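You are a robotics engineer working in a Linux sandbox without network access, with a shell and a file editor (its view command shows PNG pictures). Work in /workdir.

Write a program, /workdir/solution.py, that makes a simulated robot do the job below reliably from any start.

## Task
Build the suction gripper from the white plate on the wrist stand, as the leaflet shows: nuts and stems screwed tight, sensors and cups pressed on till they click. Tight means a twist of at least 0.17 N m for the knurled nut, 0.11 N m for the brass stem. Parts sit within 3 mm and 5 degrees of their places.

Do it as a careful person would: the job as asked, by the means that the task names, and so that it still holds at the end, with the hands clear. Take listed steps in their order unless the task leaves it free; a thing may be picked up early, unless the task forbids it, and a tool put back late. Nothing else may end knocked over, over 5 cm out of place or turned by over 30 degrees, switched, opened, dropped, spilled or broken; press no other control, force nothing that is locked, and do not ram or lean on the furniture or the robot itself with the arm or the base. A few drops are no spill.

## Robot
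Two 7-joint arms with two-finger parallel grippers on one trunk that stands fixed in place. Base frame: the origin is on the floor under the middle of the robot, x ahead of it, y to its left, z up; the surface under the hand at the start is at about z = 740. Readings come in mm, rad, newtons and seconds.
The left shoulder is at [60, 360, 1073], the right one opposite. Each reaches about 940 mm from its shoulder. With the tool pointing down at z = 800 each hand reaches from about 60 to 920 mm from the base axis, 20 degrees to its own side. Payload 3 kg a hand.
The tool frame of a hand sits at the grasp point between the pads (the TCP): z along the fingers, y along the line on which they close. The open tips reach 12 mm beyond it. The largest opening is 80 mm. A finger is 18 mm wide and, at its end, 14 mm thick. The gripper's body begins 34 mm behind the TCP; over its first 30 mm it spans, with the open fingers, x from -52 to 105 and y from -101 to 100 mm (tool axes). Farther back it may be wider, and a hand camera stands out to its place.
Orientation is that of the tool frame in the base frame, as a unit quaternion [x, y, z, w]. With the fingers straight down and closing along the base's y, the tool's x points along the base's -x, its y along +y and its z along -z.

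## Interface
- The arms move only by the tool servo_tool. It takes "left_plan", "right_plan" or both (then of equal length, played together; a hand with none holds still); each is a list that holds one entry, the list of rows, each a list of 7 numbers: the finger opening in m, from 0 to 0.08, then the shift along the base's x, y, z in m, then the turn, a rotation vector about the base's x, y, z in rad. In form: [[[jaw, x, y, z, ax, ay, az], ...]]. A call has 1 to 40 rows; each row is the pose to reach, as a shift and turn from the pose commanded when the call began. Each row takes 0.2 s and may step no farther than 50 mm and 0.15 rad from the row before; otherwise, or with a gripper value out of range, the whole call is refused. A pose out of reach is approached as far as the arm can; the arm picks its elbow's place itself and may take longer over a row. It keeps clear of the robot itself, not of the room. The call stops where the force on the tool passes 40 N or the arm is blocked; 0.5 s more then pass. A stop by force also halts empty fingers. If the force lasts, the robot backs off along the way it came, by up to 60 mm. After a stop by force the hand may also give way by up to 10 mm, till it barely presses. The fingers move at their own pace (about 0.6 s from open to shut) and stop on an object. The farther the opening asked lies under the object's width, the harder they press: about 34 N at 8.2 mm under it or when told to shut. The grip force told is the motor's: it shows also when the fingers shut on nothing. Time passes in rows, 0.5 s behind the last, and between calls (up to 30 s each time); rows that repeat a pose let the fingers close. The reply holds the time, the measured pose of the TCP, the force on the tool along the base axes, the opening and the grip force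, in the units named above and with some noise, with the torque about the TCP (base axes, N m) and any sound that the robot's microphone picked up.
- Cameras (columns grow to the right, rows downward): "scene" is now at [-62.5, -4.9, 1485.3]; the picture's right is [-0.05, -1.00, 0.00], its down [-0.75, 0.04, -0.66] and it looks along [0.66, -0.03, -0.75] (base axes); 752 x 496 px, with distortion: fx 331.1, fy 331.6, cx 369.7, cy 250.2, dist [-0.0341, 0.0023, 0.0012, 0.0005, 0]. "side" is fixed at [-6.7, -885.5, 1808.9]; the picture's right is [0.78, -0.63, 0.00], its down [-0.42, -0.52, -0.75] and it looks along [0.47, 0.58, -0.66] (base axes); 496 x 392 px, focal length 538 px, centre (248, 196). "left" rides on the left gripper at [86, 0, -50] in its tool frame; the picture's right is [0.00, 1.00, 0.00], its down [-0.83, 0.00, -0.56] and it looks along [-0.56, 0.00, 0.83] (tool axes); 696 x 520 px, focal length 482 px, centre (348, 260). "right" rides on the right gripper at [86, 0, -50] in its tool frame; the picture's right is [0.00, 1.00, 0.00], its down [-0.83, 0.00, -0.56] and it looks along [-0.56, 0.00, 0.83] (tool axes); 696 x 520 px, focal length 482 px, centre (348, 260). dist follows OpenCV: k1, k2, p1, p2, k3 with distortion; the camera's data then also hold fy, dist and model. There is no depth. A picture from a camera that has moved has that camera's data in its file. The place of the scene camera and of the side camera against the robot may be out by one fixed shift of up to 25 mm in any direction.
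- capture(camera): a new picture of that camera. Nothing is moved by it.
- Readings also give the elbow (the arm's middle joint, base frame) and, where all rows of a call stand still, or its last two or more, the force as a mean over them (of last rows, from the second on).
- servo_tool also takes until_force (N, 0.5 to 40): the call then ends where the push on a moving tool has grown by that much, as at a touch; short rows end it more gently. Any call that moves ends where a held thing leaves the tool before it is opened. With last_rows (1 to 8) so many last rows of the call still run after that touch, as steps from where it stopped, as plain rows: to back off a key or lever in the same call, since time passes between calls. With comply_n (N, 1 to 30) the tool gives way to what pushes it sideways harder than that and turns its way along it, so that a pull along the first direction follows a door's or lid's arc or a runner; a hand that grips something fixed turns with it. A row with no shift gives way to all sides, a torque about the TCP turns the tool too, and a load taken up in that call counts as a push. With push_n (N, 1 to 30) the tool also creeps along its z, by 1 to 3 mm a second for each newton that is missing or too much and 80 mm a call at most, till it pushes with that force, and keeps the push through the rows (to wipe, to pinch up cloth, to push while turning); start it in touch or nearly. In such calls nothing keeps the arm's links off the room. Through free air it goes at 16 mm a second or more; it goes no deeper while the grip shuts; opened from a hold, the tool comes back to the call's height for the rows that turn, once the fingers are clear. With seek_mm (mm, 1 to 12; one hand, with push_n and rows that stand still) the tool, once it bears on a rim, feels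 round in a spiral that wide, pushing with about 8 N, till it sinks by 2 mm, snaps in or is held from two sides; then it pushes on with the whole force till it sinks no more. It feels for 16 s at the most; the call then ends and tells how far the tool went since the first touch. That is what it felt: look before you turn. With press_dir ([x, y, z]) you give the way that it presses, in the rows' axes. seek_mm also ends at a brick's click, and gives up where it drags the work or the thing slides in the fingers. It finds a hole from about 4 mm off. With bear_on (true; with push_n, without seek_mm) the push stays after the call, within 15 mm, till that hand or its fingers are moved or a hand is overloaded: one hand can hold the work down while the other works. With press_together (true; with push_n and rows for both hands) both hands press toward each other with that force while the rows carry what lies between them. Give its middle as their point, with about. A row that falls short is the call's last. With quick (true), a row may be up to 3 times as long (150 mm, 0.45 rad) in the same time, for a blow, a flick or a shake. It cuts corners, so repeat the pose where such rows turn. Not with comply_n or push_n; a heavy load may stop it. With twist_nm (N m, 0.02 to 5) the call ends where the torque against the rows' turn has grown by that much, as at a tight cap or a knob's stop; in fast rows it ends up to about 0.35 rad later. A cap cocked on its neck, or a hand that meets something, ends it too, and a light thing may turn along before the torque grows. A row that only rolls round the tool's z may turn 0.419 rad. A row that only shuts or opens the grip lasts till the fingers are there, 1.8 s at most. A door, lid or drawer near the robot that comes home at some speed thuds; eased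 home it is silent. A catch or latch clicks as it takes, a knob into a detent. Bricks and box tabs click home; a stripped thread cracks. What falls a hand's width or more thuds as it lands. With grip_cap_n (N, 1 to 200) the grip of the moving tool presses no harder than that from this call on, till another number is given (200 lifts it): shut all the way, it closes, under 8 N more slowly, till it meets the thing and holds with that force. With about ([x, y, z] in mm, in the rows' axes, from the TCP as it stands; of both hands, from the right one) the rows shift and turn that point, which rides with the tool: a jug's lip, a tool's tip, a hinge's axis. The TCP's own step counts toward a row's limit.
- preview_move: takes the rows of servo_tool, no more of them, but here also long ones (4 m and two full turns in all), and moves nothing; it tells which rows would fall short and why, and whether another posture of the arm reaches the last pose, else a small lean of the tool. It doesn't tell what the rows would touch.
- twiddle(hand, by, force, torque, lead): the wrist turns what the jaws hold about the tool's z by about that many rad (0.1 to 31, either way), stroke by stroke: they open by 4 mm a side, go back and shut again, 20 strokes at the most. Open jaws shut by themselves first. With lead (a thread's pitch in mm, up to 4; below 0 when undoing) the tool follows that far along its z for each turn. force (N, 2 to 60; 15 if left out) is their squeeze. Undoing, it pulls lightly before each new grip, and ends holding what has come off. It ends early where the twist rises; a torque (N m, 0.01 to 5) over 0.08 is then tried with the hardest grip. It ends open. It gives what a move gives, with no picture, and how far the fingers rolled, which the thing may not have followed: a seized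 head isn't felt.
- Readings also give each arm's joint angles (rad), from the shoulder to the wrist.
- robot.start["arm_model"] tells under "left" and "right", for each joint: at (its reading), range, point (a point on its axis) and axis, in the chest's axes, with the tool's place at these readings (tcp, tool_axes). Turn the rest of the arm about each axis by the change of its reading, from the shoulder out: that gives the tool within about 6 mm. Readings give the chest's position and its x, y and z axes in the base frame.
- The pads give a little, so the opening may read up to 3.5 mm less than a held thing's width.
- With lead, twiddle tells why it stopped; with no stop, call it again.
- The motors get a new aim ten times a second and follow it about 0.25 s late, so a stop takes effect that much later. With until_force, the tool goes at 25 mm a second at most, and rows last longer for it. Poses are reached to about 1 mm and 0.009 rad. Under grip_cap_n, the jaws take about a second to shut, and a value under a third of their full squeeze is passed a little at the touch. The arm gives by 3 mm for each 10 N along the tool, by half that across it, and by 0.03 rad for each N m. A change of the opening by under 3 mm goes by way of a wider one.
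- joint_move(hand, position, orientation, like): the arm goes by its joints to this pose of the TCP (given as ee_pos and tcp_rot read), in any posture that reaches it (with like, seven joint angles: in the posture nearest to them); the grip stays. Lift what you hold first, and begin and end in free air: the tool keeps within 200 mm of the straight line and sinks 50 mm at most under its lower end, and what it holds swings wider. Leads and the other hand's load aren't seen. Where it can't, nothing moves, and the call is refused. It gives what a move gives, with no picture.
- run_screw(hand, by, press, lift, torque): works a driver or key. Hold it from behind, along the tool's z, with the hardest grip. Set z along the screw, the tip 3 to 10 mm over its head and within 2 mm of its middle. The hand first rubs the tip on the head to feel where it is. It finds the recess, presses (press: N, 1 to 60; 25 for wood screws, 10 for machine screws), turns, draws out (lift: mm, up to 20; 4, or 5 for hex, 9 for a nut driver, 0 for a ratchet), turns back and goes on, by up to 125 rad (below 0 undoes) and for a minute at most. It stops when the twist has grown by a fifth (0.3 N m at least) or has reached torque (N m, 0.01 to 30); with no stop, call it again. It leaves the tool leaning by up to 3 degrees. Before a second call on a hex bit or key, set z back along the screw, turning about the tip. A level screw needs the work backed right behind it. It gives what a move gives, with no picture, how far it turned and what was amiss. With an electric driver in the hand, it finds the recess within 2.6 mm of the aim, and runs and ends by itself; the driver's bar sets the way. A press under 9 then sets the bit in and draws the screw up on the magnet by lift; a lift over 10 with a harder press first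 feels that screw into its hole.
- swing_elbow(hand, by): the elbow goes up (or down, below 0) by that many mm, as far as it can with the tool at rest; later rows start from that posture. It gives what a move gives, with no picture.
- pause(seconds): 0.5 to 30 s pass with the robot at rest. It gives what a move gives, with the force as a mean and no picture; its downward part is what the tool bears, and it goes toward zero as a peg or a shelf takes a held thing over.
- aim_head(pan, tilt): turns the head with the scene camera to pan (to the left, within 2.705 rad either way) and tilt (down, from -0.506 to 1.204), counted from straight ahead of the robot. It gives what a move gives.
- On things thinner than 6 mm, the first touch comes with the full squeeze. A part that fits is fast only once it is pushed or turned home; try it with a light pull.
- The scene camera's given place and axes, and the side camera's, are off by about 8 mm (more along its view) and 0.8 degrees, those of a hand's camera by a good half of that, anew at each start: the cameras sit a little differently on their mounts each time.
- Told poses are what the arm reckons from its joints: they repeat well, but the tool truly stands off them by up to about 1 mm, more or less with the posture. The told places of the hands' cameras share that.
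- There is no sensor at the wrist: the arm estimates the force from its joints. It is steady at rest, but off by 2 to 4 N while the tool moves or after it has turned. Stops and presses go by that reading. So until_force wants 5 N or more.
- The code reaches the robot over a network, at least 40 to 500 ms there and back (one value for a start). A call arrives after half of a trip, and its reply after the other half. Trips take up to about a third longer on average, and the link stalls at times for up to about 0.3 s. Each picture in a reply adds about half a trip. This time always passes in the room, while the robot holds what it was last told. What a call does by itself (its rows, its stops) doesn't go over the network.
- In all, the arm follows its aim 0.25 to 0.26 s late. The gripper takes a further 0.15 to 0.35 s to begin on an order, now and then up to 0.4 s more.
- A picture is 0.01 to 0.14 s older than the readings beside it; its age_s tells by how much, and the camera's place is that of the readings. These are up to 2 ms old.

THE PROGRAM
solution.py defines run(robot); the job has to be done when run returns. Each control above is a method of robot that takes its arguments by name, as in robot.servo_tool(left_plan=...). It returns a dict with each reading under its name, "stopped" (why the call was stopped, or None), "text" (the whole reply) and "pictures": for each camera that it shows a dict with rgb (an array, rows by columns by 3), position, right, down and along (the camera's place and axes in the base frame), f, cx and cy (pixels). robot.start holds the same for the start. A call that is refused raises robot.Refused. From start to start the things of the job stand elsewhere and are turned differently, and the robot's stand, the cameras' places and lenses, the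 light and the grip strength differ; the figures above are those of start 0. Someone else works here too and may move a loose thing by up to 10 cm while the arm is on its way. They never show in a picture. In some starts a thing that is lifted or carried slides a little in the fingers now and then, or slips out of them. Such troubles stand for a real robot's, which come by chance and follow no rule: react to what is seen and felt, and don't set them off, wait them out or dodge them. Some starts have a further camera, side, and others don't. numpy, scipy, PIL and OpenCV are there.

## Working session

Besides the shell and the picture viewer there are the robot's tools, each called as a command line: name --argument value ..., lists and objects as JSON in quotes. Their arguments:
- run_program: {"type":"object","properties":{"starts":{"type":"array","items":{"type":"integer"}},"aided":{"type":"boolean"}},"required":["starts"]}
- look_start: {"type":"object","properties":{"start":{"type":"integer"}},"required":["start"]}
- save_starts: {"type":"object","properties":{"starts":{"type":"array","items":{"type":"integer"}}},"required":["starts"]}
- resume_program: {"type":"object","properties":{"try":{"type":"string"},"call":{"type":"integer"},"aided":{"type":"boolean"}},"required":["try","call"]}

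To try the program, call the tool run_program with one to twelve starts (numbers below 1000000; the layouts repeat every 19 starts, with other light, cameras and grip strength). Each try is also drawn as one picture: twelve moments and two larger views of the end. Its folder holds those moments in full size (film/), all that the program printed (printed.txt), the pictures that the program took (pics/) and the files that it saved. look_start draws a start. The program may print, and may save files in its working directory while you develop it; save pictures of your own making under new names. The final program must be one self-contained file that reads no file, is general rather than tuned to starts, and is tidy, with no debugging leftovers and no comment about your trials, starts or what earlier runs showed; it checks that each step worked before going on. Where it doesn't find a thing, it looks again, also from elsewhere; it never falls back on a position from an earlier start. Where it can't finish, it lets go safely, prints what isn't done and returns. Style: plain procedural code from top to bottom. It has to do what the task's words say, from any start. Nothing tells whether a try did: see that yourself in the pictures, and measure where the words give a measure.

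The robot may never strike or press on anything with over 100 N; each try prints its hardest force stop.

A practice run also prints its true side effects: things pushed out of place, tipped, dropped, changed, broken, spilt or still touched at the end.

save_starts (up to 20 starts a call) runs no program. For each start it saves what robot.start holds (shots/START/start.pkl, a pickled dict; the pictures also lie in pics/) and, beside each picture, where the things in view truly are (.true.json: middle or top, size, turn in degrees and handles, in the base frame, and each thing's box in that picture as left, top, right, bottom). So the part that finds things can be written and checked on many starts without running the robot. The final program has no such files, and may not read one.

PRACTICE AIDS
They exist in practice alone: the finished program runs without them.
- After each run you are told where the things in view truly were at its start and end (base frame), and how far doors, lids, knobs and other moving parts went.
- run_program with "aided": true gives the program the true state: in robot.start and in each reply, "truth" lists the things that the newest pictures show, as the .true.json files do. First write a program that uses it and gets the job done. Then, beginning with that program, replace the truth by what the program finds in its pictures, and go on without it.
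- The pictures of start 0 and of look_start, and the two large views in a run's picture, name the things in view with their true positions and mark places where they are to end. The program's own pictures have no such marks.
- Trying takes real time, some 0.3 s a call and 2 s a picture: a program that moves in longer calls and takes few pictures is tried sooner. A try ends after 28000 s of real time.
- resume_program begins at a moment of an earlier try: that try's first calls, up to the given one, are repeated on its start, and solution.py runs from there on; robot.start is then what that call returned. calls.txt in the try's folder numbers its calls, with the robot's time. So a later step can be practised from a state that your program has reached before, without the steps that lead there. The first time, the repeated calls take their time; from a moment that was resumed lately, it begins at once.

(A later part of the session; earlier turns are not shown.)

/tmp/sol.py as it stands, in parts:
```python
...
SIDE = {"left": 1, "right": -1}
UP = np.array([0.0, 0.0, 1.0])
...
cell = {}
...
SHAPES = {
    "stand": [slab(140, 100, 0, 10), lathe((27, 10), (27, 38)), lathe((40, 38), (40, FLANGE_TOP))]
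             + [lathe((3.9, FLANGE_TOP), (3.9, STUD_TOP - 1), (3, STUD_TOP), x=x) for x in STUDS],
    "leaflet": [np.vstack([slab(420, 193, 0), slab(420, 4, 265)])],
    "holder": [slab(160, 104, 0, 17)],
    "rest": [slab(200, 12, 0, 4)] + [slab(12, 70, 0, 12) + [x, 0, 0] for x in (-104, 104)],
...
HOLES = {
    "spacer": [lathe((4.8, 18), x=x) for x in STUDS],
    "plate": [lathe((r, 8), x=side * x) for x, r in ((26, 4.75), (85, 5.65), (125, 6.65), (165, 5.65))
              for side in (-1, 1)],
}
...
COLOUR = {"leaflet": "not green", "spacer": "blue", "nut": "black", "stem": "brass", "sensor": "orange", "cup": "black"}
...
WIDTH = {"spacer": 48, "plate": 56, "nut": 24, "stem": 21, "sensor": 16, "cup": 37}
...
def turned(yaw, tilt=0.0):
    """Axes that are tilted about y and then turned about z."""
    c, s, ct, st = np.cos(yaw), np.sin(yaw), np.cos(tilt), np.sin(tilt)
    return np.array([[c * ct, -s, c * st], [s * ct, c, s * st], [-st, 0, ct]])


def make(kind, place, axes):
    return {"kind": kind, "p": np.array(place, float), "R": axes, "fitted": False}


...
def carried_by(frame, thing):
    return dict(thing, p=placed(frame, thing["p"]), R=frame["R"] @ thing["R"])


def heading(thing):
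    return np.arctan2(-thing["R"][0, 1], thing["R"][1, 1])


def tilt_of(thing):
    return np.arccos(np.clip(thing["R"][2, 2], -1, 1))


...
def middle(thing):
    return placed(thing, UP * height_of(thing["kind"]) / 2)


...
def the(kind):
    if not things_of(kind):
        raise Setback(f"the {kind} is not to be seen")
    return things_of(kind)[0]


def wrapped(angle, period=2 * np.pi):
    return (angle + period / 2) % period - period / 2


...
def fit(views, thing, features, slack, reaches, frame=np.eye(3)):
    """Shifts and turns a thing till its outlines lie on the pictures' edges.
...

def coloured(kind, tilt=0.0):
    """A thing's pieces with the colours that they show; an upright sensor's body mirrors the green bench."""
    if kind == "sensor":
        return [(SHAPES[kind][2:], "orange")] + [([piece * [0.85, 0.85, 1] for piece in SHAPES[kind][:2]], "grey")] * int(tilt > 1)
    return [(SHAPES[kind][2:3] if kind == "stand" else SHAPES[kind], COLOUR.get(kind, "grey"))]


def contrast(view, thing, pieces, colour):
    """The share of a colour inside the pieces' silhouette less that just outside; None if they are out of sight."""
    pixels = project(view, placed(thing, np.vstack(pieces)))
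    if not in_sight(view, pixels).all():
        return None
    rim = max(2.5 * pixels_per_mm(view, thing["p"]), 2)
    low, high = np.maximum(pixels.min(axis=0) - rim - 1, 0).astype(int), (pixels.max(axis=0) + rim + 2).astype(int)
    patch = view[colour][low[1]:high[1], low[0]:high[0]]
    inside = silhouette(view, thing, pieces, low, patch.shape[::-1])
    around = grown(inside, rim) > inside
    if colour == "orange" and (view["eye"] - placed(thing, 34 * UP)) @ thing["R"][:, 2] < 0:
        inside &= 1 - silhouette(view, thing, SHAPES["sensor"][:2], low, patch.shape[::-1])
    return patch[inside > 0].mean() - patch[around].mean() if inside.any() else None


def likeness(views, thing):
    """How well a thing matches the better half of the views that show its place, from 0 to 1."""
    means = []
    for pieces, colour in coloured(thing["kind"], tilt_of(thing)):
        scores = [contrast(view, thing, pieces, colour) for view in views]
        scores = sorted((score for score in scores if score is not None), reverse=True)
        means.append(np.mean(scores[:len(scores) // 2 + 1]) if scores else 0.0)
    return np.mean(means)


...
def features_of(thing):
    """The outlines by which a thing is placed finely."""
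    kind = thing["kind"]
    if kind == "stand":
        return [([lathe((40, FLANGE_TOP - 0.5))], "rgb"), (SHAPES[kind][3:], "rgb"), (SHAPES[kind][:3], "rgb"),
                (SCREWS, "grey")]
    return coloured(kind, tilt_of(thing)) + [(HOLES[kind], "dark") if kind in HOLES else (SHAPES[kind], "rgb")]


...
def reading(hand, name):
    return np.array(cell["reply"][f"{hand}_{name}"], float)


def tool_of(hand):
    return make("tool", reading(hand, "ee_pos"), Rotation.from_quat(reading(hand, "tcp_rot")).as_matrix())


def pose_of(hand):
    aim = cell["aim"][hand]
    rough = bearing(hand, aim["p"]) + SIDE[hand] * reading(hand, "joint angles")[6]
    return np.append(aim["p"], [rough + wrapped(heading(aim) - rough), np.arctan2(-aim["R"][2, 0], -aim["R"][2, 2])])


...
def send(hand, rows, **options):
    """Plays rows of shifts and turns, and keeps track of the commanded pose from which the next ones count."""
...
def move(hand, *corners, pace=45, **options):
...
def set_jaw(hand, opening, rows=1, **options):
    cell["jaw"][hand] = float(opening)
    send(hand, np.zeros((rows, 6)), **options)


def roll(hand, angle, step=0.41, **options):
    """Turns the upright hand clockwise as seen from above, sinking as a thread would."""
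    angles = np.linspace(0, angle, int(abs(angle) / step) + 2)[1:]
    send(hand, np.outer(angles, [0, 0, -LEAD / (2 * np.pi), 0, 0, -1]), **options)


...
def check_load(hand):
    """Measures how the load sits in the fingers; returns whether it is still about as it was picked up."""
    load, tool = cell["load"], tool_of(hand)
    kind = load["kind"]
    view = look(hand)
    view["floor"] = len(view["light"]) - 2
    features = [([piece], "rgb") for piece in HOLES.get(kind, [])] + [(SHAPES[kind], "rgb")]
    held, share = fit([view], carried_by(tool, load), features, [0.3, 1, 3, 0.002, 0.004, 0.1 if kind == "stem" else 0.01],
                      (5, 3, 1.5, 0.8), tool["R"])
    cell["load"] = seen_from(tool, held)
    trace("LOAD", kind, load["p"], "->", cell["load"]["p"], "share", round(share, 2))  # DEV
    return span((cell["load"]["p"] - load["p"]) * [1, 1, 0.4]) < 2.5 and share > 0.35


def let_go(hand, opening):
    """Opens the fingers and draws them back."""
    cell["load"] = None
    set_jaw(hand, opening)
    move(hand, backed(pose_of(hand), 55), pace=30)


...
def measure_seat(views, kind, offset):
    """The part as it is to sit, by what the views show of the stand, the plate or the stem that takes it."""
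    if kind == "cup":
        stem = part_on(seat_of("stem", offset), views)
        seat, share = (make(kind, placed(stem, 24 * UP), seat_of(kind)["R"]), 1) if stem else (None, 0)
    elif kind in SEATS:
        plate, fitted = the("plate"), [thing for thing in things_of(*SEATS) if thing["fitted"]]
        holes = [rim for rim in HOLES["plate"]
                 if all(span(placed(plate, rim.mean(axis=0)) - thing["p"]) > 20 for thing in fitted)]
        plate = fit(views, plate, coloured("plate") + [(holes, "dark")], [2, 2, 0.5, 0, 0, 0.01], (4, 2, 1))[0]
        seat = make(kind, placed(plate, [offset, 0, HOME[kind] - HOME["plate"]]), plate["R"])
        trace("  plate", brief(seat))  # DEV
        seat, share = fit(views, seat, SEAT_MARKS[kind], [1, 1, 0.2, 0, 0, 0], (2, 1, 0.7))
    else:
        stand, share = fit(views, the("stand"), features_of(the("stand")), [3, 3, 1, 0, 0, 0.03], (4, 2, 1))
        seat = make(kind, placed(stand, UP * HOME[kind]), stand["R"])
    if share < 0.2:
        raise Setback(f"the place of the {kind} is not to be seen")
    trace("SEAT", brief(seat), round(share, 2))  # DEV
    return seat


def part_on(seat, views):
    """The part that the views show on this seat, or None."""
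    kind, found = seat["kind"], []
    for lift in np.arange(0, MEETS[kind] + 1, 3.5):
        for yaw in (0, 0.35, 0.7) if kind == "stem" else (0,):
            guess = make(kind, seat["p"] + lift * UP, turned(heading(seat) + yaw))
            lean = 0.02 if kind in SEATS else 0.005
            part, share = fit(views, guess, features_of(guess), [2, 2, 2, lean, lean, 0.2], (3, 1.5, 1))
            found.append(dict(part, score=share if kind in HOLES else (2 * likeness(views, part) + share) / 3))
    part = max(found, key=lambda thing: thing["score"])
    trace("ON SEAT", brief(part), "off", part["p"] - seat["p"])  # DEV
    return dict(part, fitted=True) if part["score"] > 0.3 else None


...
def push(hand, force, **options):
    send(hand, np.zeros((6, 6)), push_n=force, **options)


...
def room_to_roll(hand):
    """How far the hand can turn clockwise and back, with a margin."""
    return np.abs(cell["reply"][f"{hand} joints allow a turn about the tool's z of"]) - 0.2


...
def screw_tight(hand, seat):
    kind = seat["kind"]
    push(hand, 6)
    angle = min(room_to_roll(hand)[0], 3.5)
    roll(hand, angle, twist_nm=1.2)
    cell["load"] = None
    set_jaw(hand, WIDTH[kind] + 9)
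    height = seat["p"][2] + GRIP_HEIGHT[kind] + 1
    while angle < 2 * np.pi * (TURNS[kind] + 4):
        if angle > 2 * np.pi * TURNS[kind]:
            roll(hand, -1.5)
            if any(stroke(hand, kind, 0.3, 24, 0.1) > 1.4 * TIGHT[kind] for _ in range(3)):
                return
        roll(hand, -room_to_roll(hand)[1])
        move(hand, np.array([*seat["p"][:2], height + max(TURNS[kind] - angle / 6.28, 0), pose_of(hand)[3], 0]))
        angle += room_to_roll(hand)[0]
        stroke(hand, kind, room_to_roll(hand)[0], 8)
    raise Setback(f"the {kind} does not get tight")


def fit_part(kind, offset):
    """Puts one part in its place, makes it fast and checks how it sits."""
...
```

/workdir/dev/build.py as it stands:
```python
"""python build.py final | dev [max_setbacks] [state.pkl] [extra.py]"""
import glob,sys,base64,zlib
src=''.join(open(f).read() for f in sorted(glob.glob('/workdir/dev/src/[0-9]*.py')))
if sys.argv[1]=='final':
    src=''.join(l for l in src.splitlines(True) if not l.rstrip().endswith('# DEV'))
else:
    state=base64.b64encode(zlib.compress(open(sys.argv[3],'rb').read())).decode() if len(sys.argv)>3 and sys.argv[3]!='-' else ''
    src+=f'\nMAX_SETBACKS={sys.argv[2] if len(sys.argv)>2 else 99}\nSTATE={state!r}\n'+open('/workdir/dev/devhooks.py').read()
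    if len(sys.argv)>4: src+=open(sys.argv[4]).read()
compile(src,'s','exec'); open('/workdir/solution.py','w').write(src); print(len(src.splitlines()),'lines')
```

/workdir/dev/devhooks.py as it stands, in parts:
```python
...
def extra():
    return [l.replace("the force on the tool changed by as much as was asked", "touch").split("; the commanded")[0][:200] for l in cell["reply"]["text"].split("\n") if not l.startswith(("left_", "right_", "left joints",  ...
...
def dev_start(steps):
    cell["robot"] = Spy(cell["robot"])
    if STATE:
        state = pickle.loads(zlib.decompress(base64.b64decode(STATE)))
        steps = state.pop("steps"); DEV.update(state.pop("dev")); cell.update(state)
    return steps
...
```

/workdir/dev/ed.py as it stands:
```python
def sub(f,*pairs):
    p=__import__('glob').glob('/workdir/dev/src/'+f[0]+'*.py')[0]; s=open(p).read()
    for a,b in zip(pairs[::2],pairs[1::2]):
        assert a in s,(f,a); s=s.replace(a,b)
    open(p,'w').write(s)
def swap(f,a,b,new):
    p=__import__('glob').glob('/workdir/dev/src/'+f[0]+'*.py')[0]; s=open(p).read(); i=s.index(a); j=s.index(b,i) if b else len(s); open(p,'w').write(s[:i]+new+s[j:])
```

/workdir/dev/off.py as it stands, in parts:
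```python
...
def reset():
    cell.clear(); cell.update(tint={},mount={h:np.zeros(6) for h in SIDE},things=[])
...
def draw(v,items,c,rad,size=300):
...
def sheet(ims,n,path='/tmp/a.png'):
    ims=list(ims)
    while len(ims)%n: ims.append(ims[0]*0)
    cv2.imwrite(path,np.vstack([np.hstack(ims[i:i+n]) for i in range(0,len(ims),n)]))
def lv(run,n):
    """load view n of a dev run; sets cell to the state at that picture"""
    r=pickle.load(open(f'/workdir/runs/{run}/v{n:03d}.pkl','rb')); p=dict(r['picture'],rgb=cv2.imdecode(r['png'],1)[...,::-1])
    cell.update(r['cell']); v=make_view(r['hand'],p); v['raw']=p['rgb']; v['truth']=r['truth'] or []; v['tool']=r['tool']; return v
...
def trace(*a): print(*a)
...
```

View /tmp/a.png

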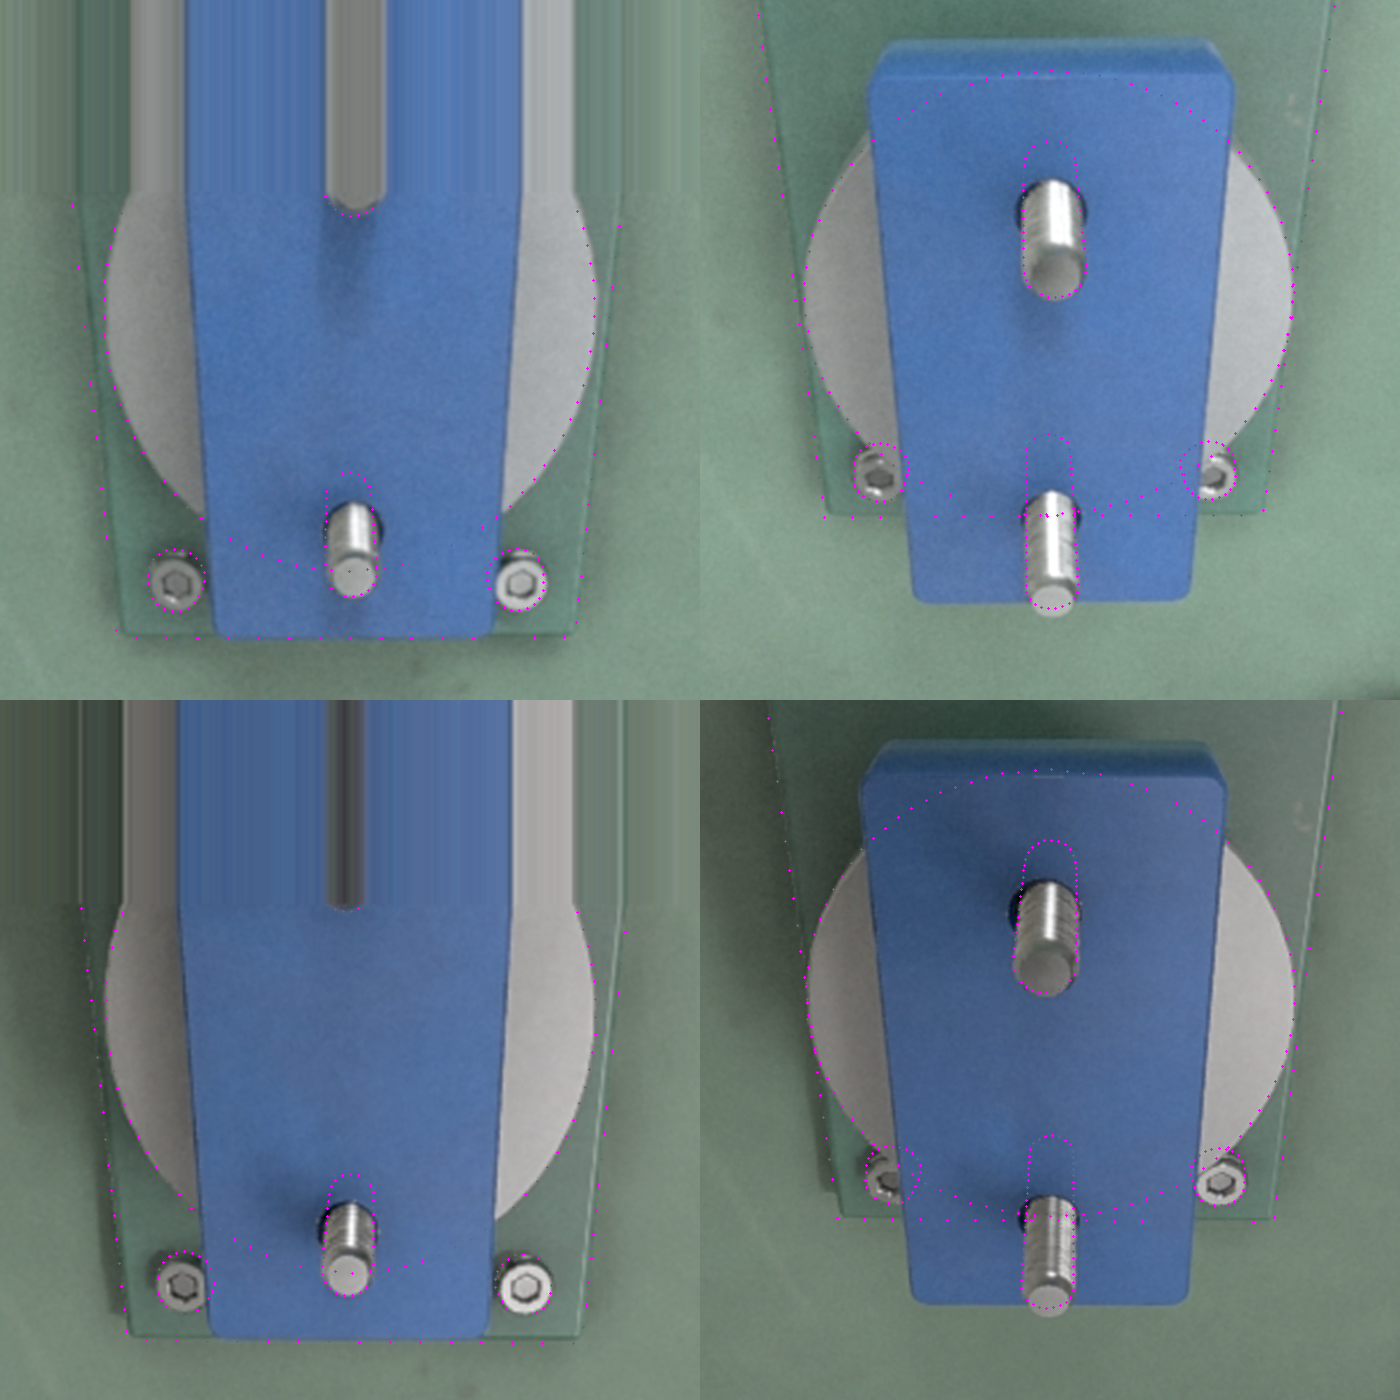

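```bash
cd /workdir/dev; python - <<'EOF'
from ed import *
swap('2','def coloured','def contrast','''def shown(kind, fitted=False):
    """The pieces of a thing that can be seen; the foot of a fitted stem or sensor is sunk in the plate."""
    return SHAPES[kind][1:] if fitted and kind in ("stem", "sensor") else SHAPES[kind]


def coloured(kind, tilt=0.0, fitted=False):
    """A thing's pieces with the colours that they show; a sensor's body mostly mirrors the green bench."""
    if kind == "sensor":
        body = [piece * [0.85, 0.85, 1] for piece in SHAPES[kind][:2]]
        return [(SHAPES[kind][2:], "orange")] + ([(body, "grey")] if tilt > 1 else [])
    return [(SHAPES[kind][2:3] if kind == "stand" else shown(kind, fitted), COLOUR.get(kind, "grey"))]


''')
sub('2','coloured(thing["kind"], tilt_of(thing))','coloured(thing["kind"], tilt_of(thing), thing["fitted"])')
sub('3','''    return coloured(kind, tilt_of(thing)) + [(HOLES[kind], "dark") if kind in HOLES else (SHAPES[kind], "rgb")]
''','''    edges = (HOLES[kind], "dark") if kind in HOLES else (shown(kind, thing["fitted"]), "rgb")
    return coloured(kind, tilt_of(thing), thing["fitted"]) + [edges]
''')
sub('7','''            guess = make(kind, seat["p"] + lift * UP, turned(heading(seat) + yaw))
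''','''            guess = dict(make(kind, seat["p"] + lift * UP, turned(heading(seat) + yaw)), fitted=True)
''','return dict(part, fitted=True) if part["score"] > 0.3 else None','return part if part["score"] > 0.3 else None',
'''        stand, share = fit(views, the("stand"), features_of(the("stand")), [3, 3, 1, 0, 0, 0.03], (4, 2, 1))
''','''        stand, share = fit(views, the("stand"), features_of(the("stand")), [3, 3, 0, 0, 0, 0.03], (4, 2, 1))
''','''    push(hand, 6)
''','')
sub('6','''    held, share = fit([view], carried_by(tool, load), features, [0.3, 1, 3, 0.002, 0.004, 0.1 if kind == "stem" else 0.01],
                      (5, 3, 1.5, 0.8), tool["R"])''','''    slack = [0.05 if kind in HOLES else 0.3, 1, 3, 0.002, 0.004, 0.1 if kind == "stem" else 0.01]
    held, share = fit([view], carried_by(tool, load), features, slack, (5, 3, 1.5, 0.8), turned(heading(tool)))''')
EOF
cat > t14.py <<'EOF'
exec(open('off.py').read())
import re
for run in ('012_start0','012_start4','012_start9'):
    for l in open(f'/workdir/runs/{run}/trace.txt'):
        if '] SEAT stem' in l: s=[float(x) for x in re.search(r'\(([^ ]*) ',l).group(1).split(',')]
        if 'ON SEAT stem' in l:
            n=int(re.search(r' p(\d+)\]',l).group(1)); reset(); V=[lv(run,n-1),lv(run,n)]
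            part_on(make('stem',s,turned(np.pi/2)),V)
EOF
python t14.py
cat > x_tight.py <<'EOF'

def show(tag, hand):
    r = cell["reply"]
    trace("X", tag, "yaw", round(heading(tool_of(hand)), 2), "z", reading(hand, "ee_pos")[2], "Tz", reading(hand, "ft_torque")[2], "open", reading(hand, "opening"), reading(hand, "grasp_force"), extra())
def tw(hand, **kw):
    t = cell["reply"]["time"]
    cell["reply"] = cell["robot"].twiddle(hand=hand, **kw); cell["aim"][hand] = tool_of(hand); show(("twiddle", kw, round(cell["reply"]["time"] - t)), hand)
def probe(hand, kind, place):
    def centre():
        set_jaw(hand, WIDTH[kind] + 9)
        a = room_to_roll(hand); roll(hand, (a[0] - a[1]) / 2 - 1.5)
        move(hand, np.array([*place, pose_of(hand)[3], 0]))
    for torque in (0.15, 0.25, 0.4):
        centre(); tw(hand, by=6, force=15, torque=torque, lead=1.25)
    for cap, limits in ((0, (0.05, 0.1, 0.15)), (12, (0.15, 0.25, 0.35)), (20, (0.25, 0.35, 0.5)), (200, (0.35, 0.5, 0.7, 1.0))):
        for limit in limits:
            centre(); roll(hand, 0.2, 0.1)
            if cap: set_jaw(hand, 0, grip_cap_n=cap)
            y0, t0 = heading(tool_of(hand)), reading(hand, "ft_torque")[2]
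            roll(hand, 1.1, 0.05, twist_nm=limit); st = cell["reply"]["stopped"]; t1 = reading(hand, "ft_torque")[2]; op = reading(hand, "opening"); ex = extra()
            set_jaw(hand, WIDTH[kind] + 9)
            trace("X", kind, "cap", cap, "limit", limit, "turned", round(wrapped(y0 - heading(tool_of(hand))), 2), bool(st), "Tz", t0, t1, reading(hand, "ft_torque")[2], "open", op, [e for e in ex if "heard" in e])
    centre(); tw(hand, by=6, force=15, torque=1.0, lead=1.25)
def run(robot):
    cell.update(robot=robot, reply=robot.start); dev_start([]); cell["aim"] = {h: tool_of(h) for h in SIDE}
    probe("right", "nut", [660.4, -126, 831.5])
    let_go("right", 36)
    global screw_tight
    def screw_tight(hand, seat):
        roll(hand, min(room_to_roll(hand)[0], 3.5), twist_nm=1.2); cell["load"] = None
        set_jaw(hand, 30); send(hand, [[0, 0, 3, 0, 0, 0]] * 2, until_force=30)
        place = seat["p"] + [0, 0, 24]
        move(hand, np.array([*place + [0, 0, 2], pose_of(hand)[3], 0]))
        tw(hand, by=12, force=8, lead=1.25); tw(hand, by=12, force=8, lead=1.25)
        probe(hand, "stem", place)
        raise RuntimeError("dev stop")
    try: fit_part("stem", -165)
    except RuntimeError: pass
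EOF
python build.py dev 0 ../runs/012_start0/state193.pkl x_tight.py
```

```text
ON SEAT stem(660.9,-263.2,806.8 y90.4 t1 s0.77) off [ 0.09  2.2  -2.16]
ON SEAT stem(660.7,-183.4,807.0 y90.8 t1 s0.77) off [-0.13  1.85 -1.77]
ON SEAT stem(661.0,-13.1,807.2 y88.9 t1 s0.78) off [ 0.3   2.13 -1.63]
ON SEAT stem(661.7,62.3,807.5 y91.2 t2 s0.73) off [ 0.66 -2.25 -1.58]
ON SEAT stem(659.2,-163.3,806.2 y150.4 t1 s0.76) off [ 0.25  2.82 -2.98]
ON SEAT stem(659.1,-163.3,806.1 y91.8 t1 s0.76) off [ 0.1   2.83 -3.06]
ON SEAT stem(660.0,-113.5,808.4 y148.7 t3 s0.77) off [ 0.51  2.4  -0.96]
ON SEAT stem(659.7,-113.9,807.6 y149.5 t1 s0.77) off [ 0.16  1.99 -1.82]
1451 lines
```

resume_program --try "012_start0" --call 245

```text
start 0: the program ran to its end; ended at 1050 s after 235 calls; force stops 0; side effects: none; picture: runs/013_start0/film.png
truly, at the start (base frame, mm): spacer block middle [708.0, -378.0, 749.0], turned -37.0 degrees; white tool plate middle [520.0, -100.0, 756.0], turned -90.0 degrees; knurled nut middle [554.0, 322.0, 747.0], turned 35.0 degrees; knurled nut middle [431.0, -103.0, 747.0], turned 70.0 degrees; brass stem middle [588.0, 63.0, 757.0], turned 93.0 degrees; brass stem middle [731.0, 90.0, 757.0], turned -7.0 degrees; brass stem middle [443.0, 230.0, 757.0], turned 15.0 degrees; brass stem middle [769.0, -49.0, 757.0], turned -20.0 degrees; part sensor middle [750.0, -91.0, 762.0], turned -29.0 degrees; part sensor middle [734.0, 355.0, 762.0], turned -154.0 degrees; suction cup middle [644.0, -272.0, 755.0], turned -127.0 degrees; suction cup middle [514.0, -337.0, 755.0], turned 83.0 degrees; suction cup middle [754.0, -200.0, 755.0], turned -4.0 degrees; suction cup middle [796.0, -465.0, 755.0], turned -170.0 degrees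; stem holder middle [640.0, 205.0, 748.0], turned -90.0 degrees; plate rest middle [520.0, -100.0, 746.0], turned -90.0 degrees
truly, at the end (base frame, mm): spacer block middle [660.0, -100.0, 799.0], turned 89.0 degrees; white tool plate middle [660.0, -100.0, 812.0], turned -90.0 degrees; knurled nut middle [554.0, 322.0, 747.0], turned 35.0 degrees; knurled nut middle [660.0, -126.0, 823.0], turned 109.0 degrees; brass stem middle [507.0, 162.0, 757.0], turned 95.0 degrees; brass stem middle [660.0, -265.0, 826.0], turned 29.0 degrees; brass stem middle [443.0, 230.0, 757.0], turned 15.0 degrees; brass stem middle [436.0, -36.0, 757.0], turned 13.0 degrees; part sensor middle [436.0, 54.0, 762.0], turned -29.0 degrees; part sensor middle [734.0, 355.0, 762.0], turned -154.0 degrees; suction cup middle [436.0, -252.0, 755.0], turned -128.0 degrees; suction cup middle [514.0, -337.0, 755.0], turned 83.0 degrees; suction cup middle [754.0, -200.0, 755.0], turned -4.0 degrees; suction cup middle [796.0, -465.0, 755.0], turned -170.0 degrees; plate rest middle [520.0, -100.0, 746.0], turned -90.0 degrees; leaflet middle [932.0, -144.0, 873.0], turned -79.0 degrees
```

```bash
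cd /workdir/runs; ls -d 013*; grep '\] X' 013*/trace.txt | sed 's/  */ /g' | cut -c1-420
```

```text
013_start0
[197 439s p49] X ('twiddle', {'by': 6, 'force': 15, 'torque': 0.15, 'lead': 1.25}, 14) yaw 2.21 z 831.1 Tz 0.11 open 37.6 0.2 ['fingers rolled: 0.314', 'strokes: 2', 'stopped: the twist at the wrist rose to the torque asked for']
[201 467s p49] X ('twiddle', {'by': 6, 'force': 15, 'torque': 0.25, 'lead': 1.25}, 24) yaw -0.2 z 832.5 Tz 0.29 open 37.6 0.1 ['fingers rolled: 6.004', 'strokes: 3']
[205 490s p49] X ('twiddle', {'by': 6, 'force': 15, 'torque': 0.4, 'lead': 1.25}, 18) yaw 0.47 z 831.3 Tz 0.28 open 38.2 0.1 ['fingers rolled: 1.833', 'strokes: 3', 'stopped: the twist at the wrist rose to the torque asked for']
[211 499s p49] X nut cap 0 limit 0.05 turned 0.05 True Tz -0.17 0.11 0.12 open 33.7 []
[217 505s p49] X nut cap 0 limit 0.1 turned 0.12 True Tz -0.01 0.03 0.06 open 33.7 []
[223 516s p49] X nut cap 0 limit 0.15 turned 1.0 True Tz 0.16 0.05 0.11 open 33.7 []
[230 525s p49] X nut cap 12 limit 0.15 turned 0.02 True Tz -0.01 0.02 0.03 open 24.3 []
[237 540s p49] X nut cap 12 limit 0.25 turned 1.1 False Tz 0.05 0.03 0.02 open 23.5 []
[244 552s p49] X nut cap 12 limit 0.35 turned 0.68 True Tz -0.09 0.07 0.1 open 24.1 []
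[251 563s p49] X nut cap 20 limit 0.25 turned 0.41 True Tz -0.07 0.03 0.07 open 22.4 []
[258 574s p49] X nut cap 20 limit 0.35 turned 0.43 True Tz 0.04 -0.02 0.09 open 22.4 []
[265 588s p49] X nut cap 20 limit 0.5 turned 1.1 False Tz 0.09 0.05 -0.01 open 23.6 []
[272 599s p49] X nut cap 200 limit 0.35 turned 0.48 True Tz -0.02 -0.29 -0.06 open 22.3 []
[279 610s p49] X nut cap 200 limit 0.5 turned 0.57 True Tz -0.05 -0.06 -0.02 open 22.3 []
[286 623s p49] X nut cap 200 limit 0.7 turned 1.1 False Tz -0.03 0.37 0.2 open 23.5 []
[293 637s p49] X nut cap 200 limit 1.0 turned 1.11 False Tz -0.03 0.23 0.26 open 23.1 []
[297 662s p49] X ('twiddle', {'by': 6, 'force': 15, 'torque': 1.0, 'lead': 1.25}, 22) yaw -0.15 z 831.7 Tz 0.39 open 36.0 0.1 ['fingers rolled: 6.004', 'strokes: 3']
[323 746s p54] X ('twiddle', {'by': 12, 'force': 8, 'lead': 1.25}, 50) yaw -1.38 z 832.8 Tz 0.01 open 29.8 0.1 ['fingers rolled: 12.008', 'strokes: 5']
[324 802s p54] X ('twiddle', {'by': 12, 'force': 8, 'lead': 1.25}, 55) yaw -2.72 z 832.7 Tz -0.5 open 30.6 0.1 ['fingers rolled: 4.136', 'strokes: 6', 'stopped: it turns too hard, or the strokes slip, at about 0.71 N m']
[328 817s p54] X ('twiddle', {'by': 6, 'force': 15, 'torque': 0.15, 'lead': 1.25}, 12) yaw 2.43 z 832.9 Tz -0.45 open 32.0 0.1 ['fingers rolled: 0.017', 'strokes: 2', 'stopped: the twist at the wrist rose to the torque asked for']
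[332 861s p54] X ('twiddle', {'by': 6, 'force': 15, 'torque': 0.25, 'lead': 1.25}, 40) yaw 0.51 z 832.9 Tz -0.29 open 32.1 0.1 ['fingers rolled: 5.812', 'strokes: 5', 'stopped: the twist at the wrist rose to the torque asked for']
[336 888s p54] X ('twiddle', {'by': 6, 'force': 15, 'torque': 0.4, 'lead': 1.25}, 23) yaw -0.41 z 832.8 Tz 0.0 open 31.5 0.1 ['fingers rolled: 6.004', 'strokes: 3']
[342 898s p54] X stem cap 0 limit 0.05 turned 0.66 True Tz -0.29 -0.12 -0.12 open 30.4 []
[348 906s p54] X stem cap 0 limit 0.1 turned 0.25 True Tz -0.09 0.05 0.06 open 30.4 []
[354 913s p54] X stem cap 0 limit 0.15 turned 0.12 True Tz -0.14 0.29 0.27 open 30.4 []
[361 921s p54] X stem cap 12 limit 0.15 turned 0.02 True Tz 0.08 -0.03 0.03 open 21.2 []
[368 930s p54] X stem cap 12 limit 0.25 turned 0.03 True Tz -0.09 0.11 0.15 open 21.2 []
[375 944s p54] X stem cap 12 limit 0.35 turned 1.1 False Tz 0.18 0.2 -0.01 open 21.1 []
[382 955s p54] X stem cap 20 limit 0.25 turned 0.3 True Tz -0.01 0.06 0.16 open 20.7 []
[389 963s p54] X stem cap 20 limit 0.35 turned 0.08 True Tz -0.1 0.12 0.19 open 20.7 []
[396 976s p54] X stem cap 20 limit 0.5 turned 0.74 True Tz -0.02 0.2 0.33 open 18.4 []
[403 988s p54] X stem cap 200 limit 0.35 turned 0.67 True Tz 0.18 -0.05 0.07 open 18.0 []
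[410 1000s p54] X stem cap 200 limit 0.5 turned 0.73 True Tz -0.03 -0.05 0.04 open 18.2 []
[417 1012s p54] X stem cap 200 limit 0.7 turned 0.7 True Tz -0.03 0.08 0.03 open 18.4 []
[424 1025s p54] X stem cap 200 limit 1.0 turned 1.1 False Tz 0.04 0.36 0.03 open 20.7 []
[428 1050s p54] X ('twiddle', {'by': 6, 'force': 15, 'torque': 1.0, 'lead': 1.25}, 21) yaw -0.43 z 833.1 Tz 0.36 open 32.1 0.0 ['fingers rolled: 6.004', 'strokes: 3']
```

```bash
cd /workdir/dev; cat > t14.py <<'EOF'
exec(open('off.py').read())
import re
ims=[]
for run in ('012_start0','012_start4','012_start9'):
    k=0
    for l in open(f'/workdir/runs/{run}/trace.txt'):
        if '] SEAT stem' in l: s=[float(x) for x in re.search(r'\(([^ ]*) ',l).group(1).split(',')]
        if 'ON SEAT stem' in l:
            n=int(re.search(r' p(\d+)\]',l).group(1)); reset(); V=[lv(run,n-1),lv(run,n)]
            p=part_on(make('stem',s,turned(np.pi/2)),V); k+=1
            q=dict(p,p=np.array(s),R=turned(heading(p)))
            if k==1: ims+=[draw(v,[(t,shown('stem',True))],middle(q),26,370) for t in (p,q) for v in V]
sheet(ims,4)
EOF
python t14.py >/dev/null
```

```text
(no output)
```

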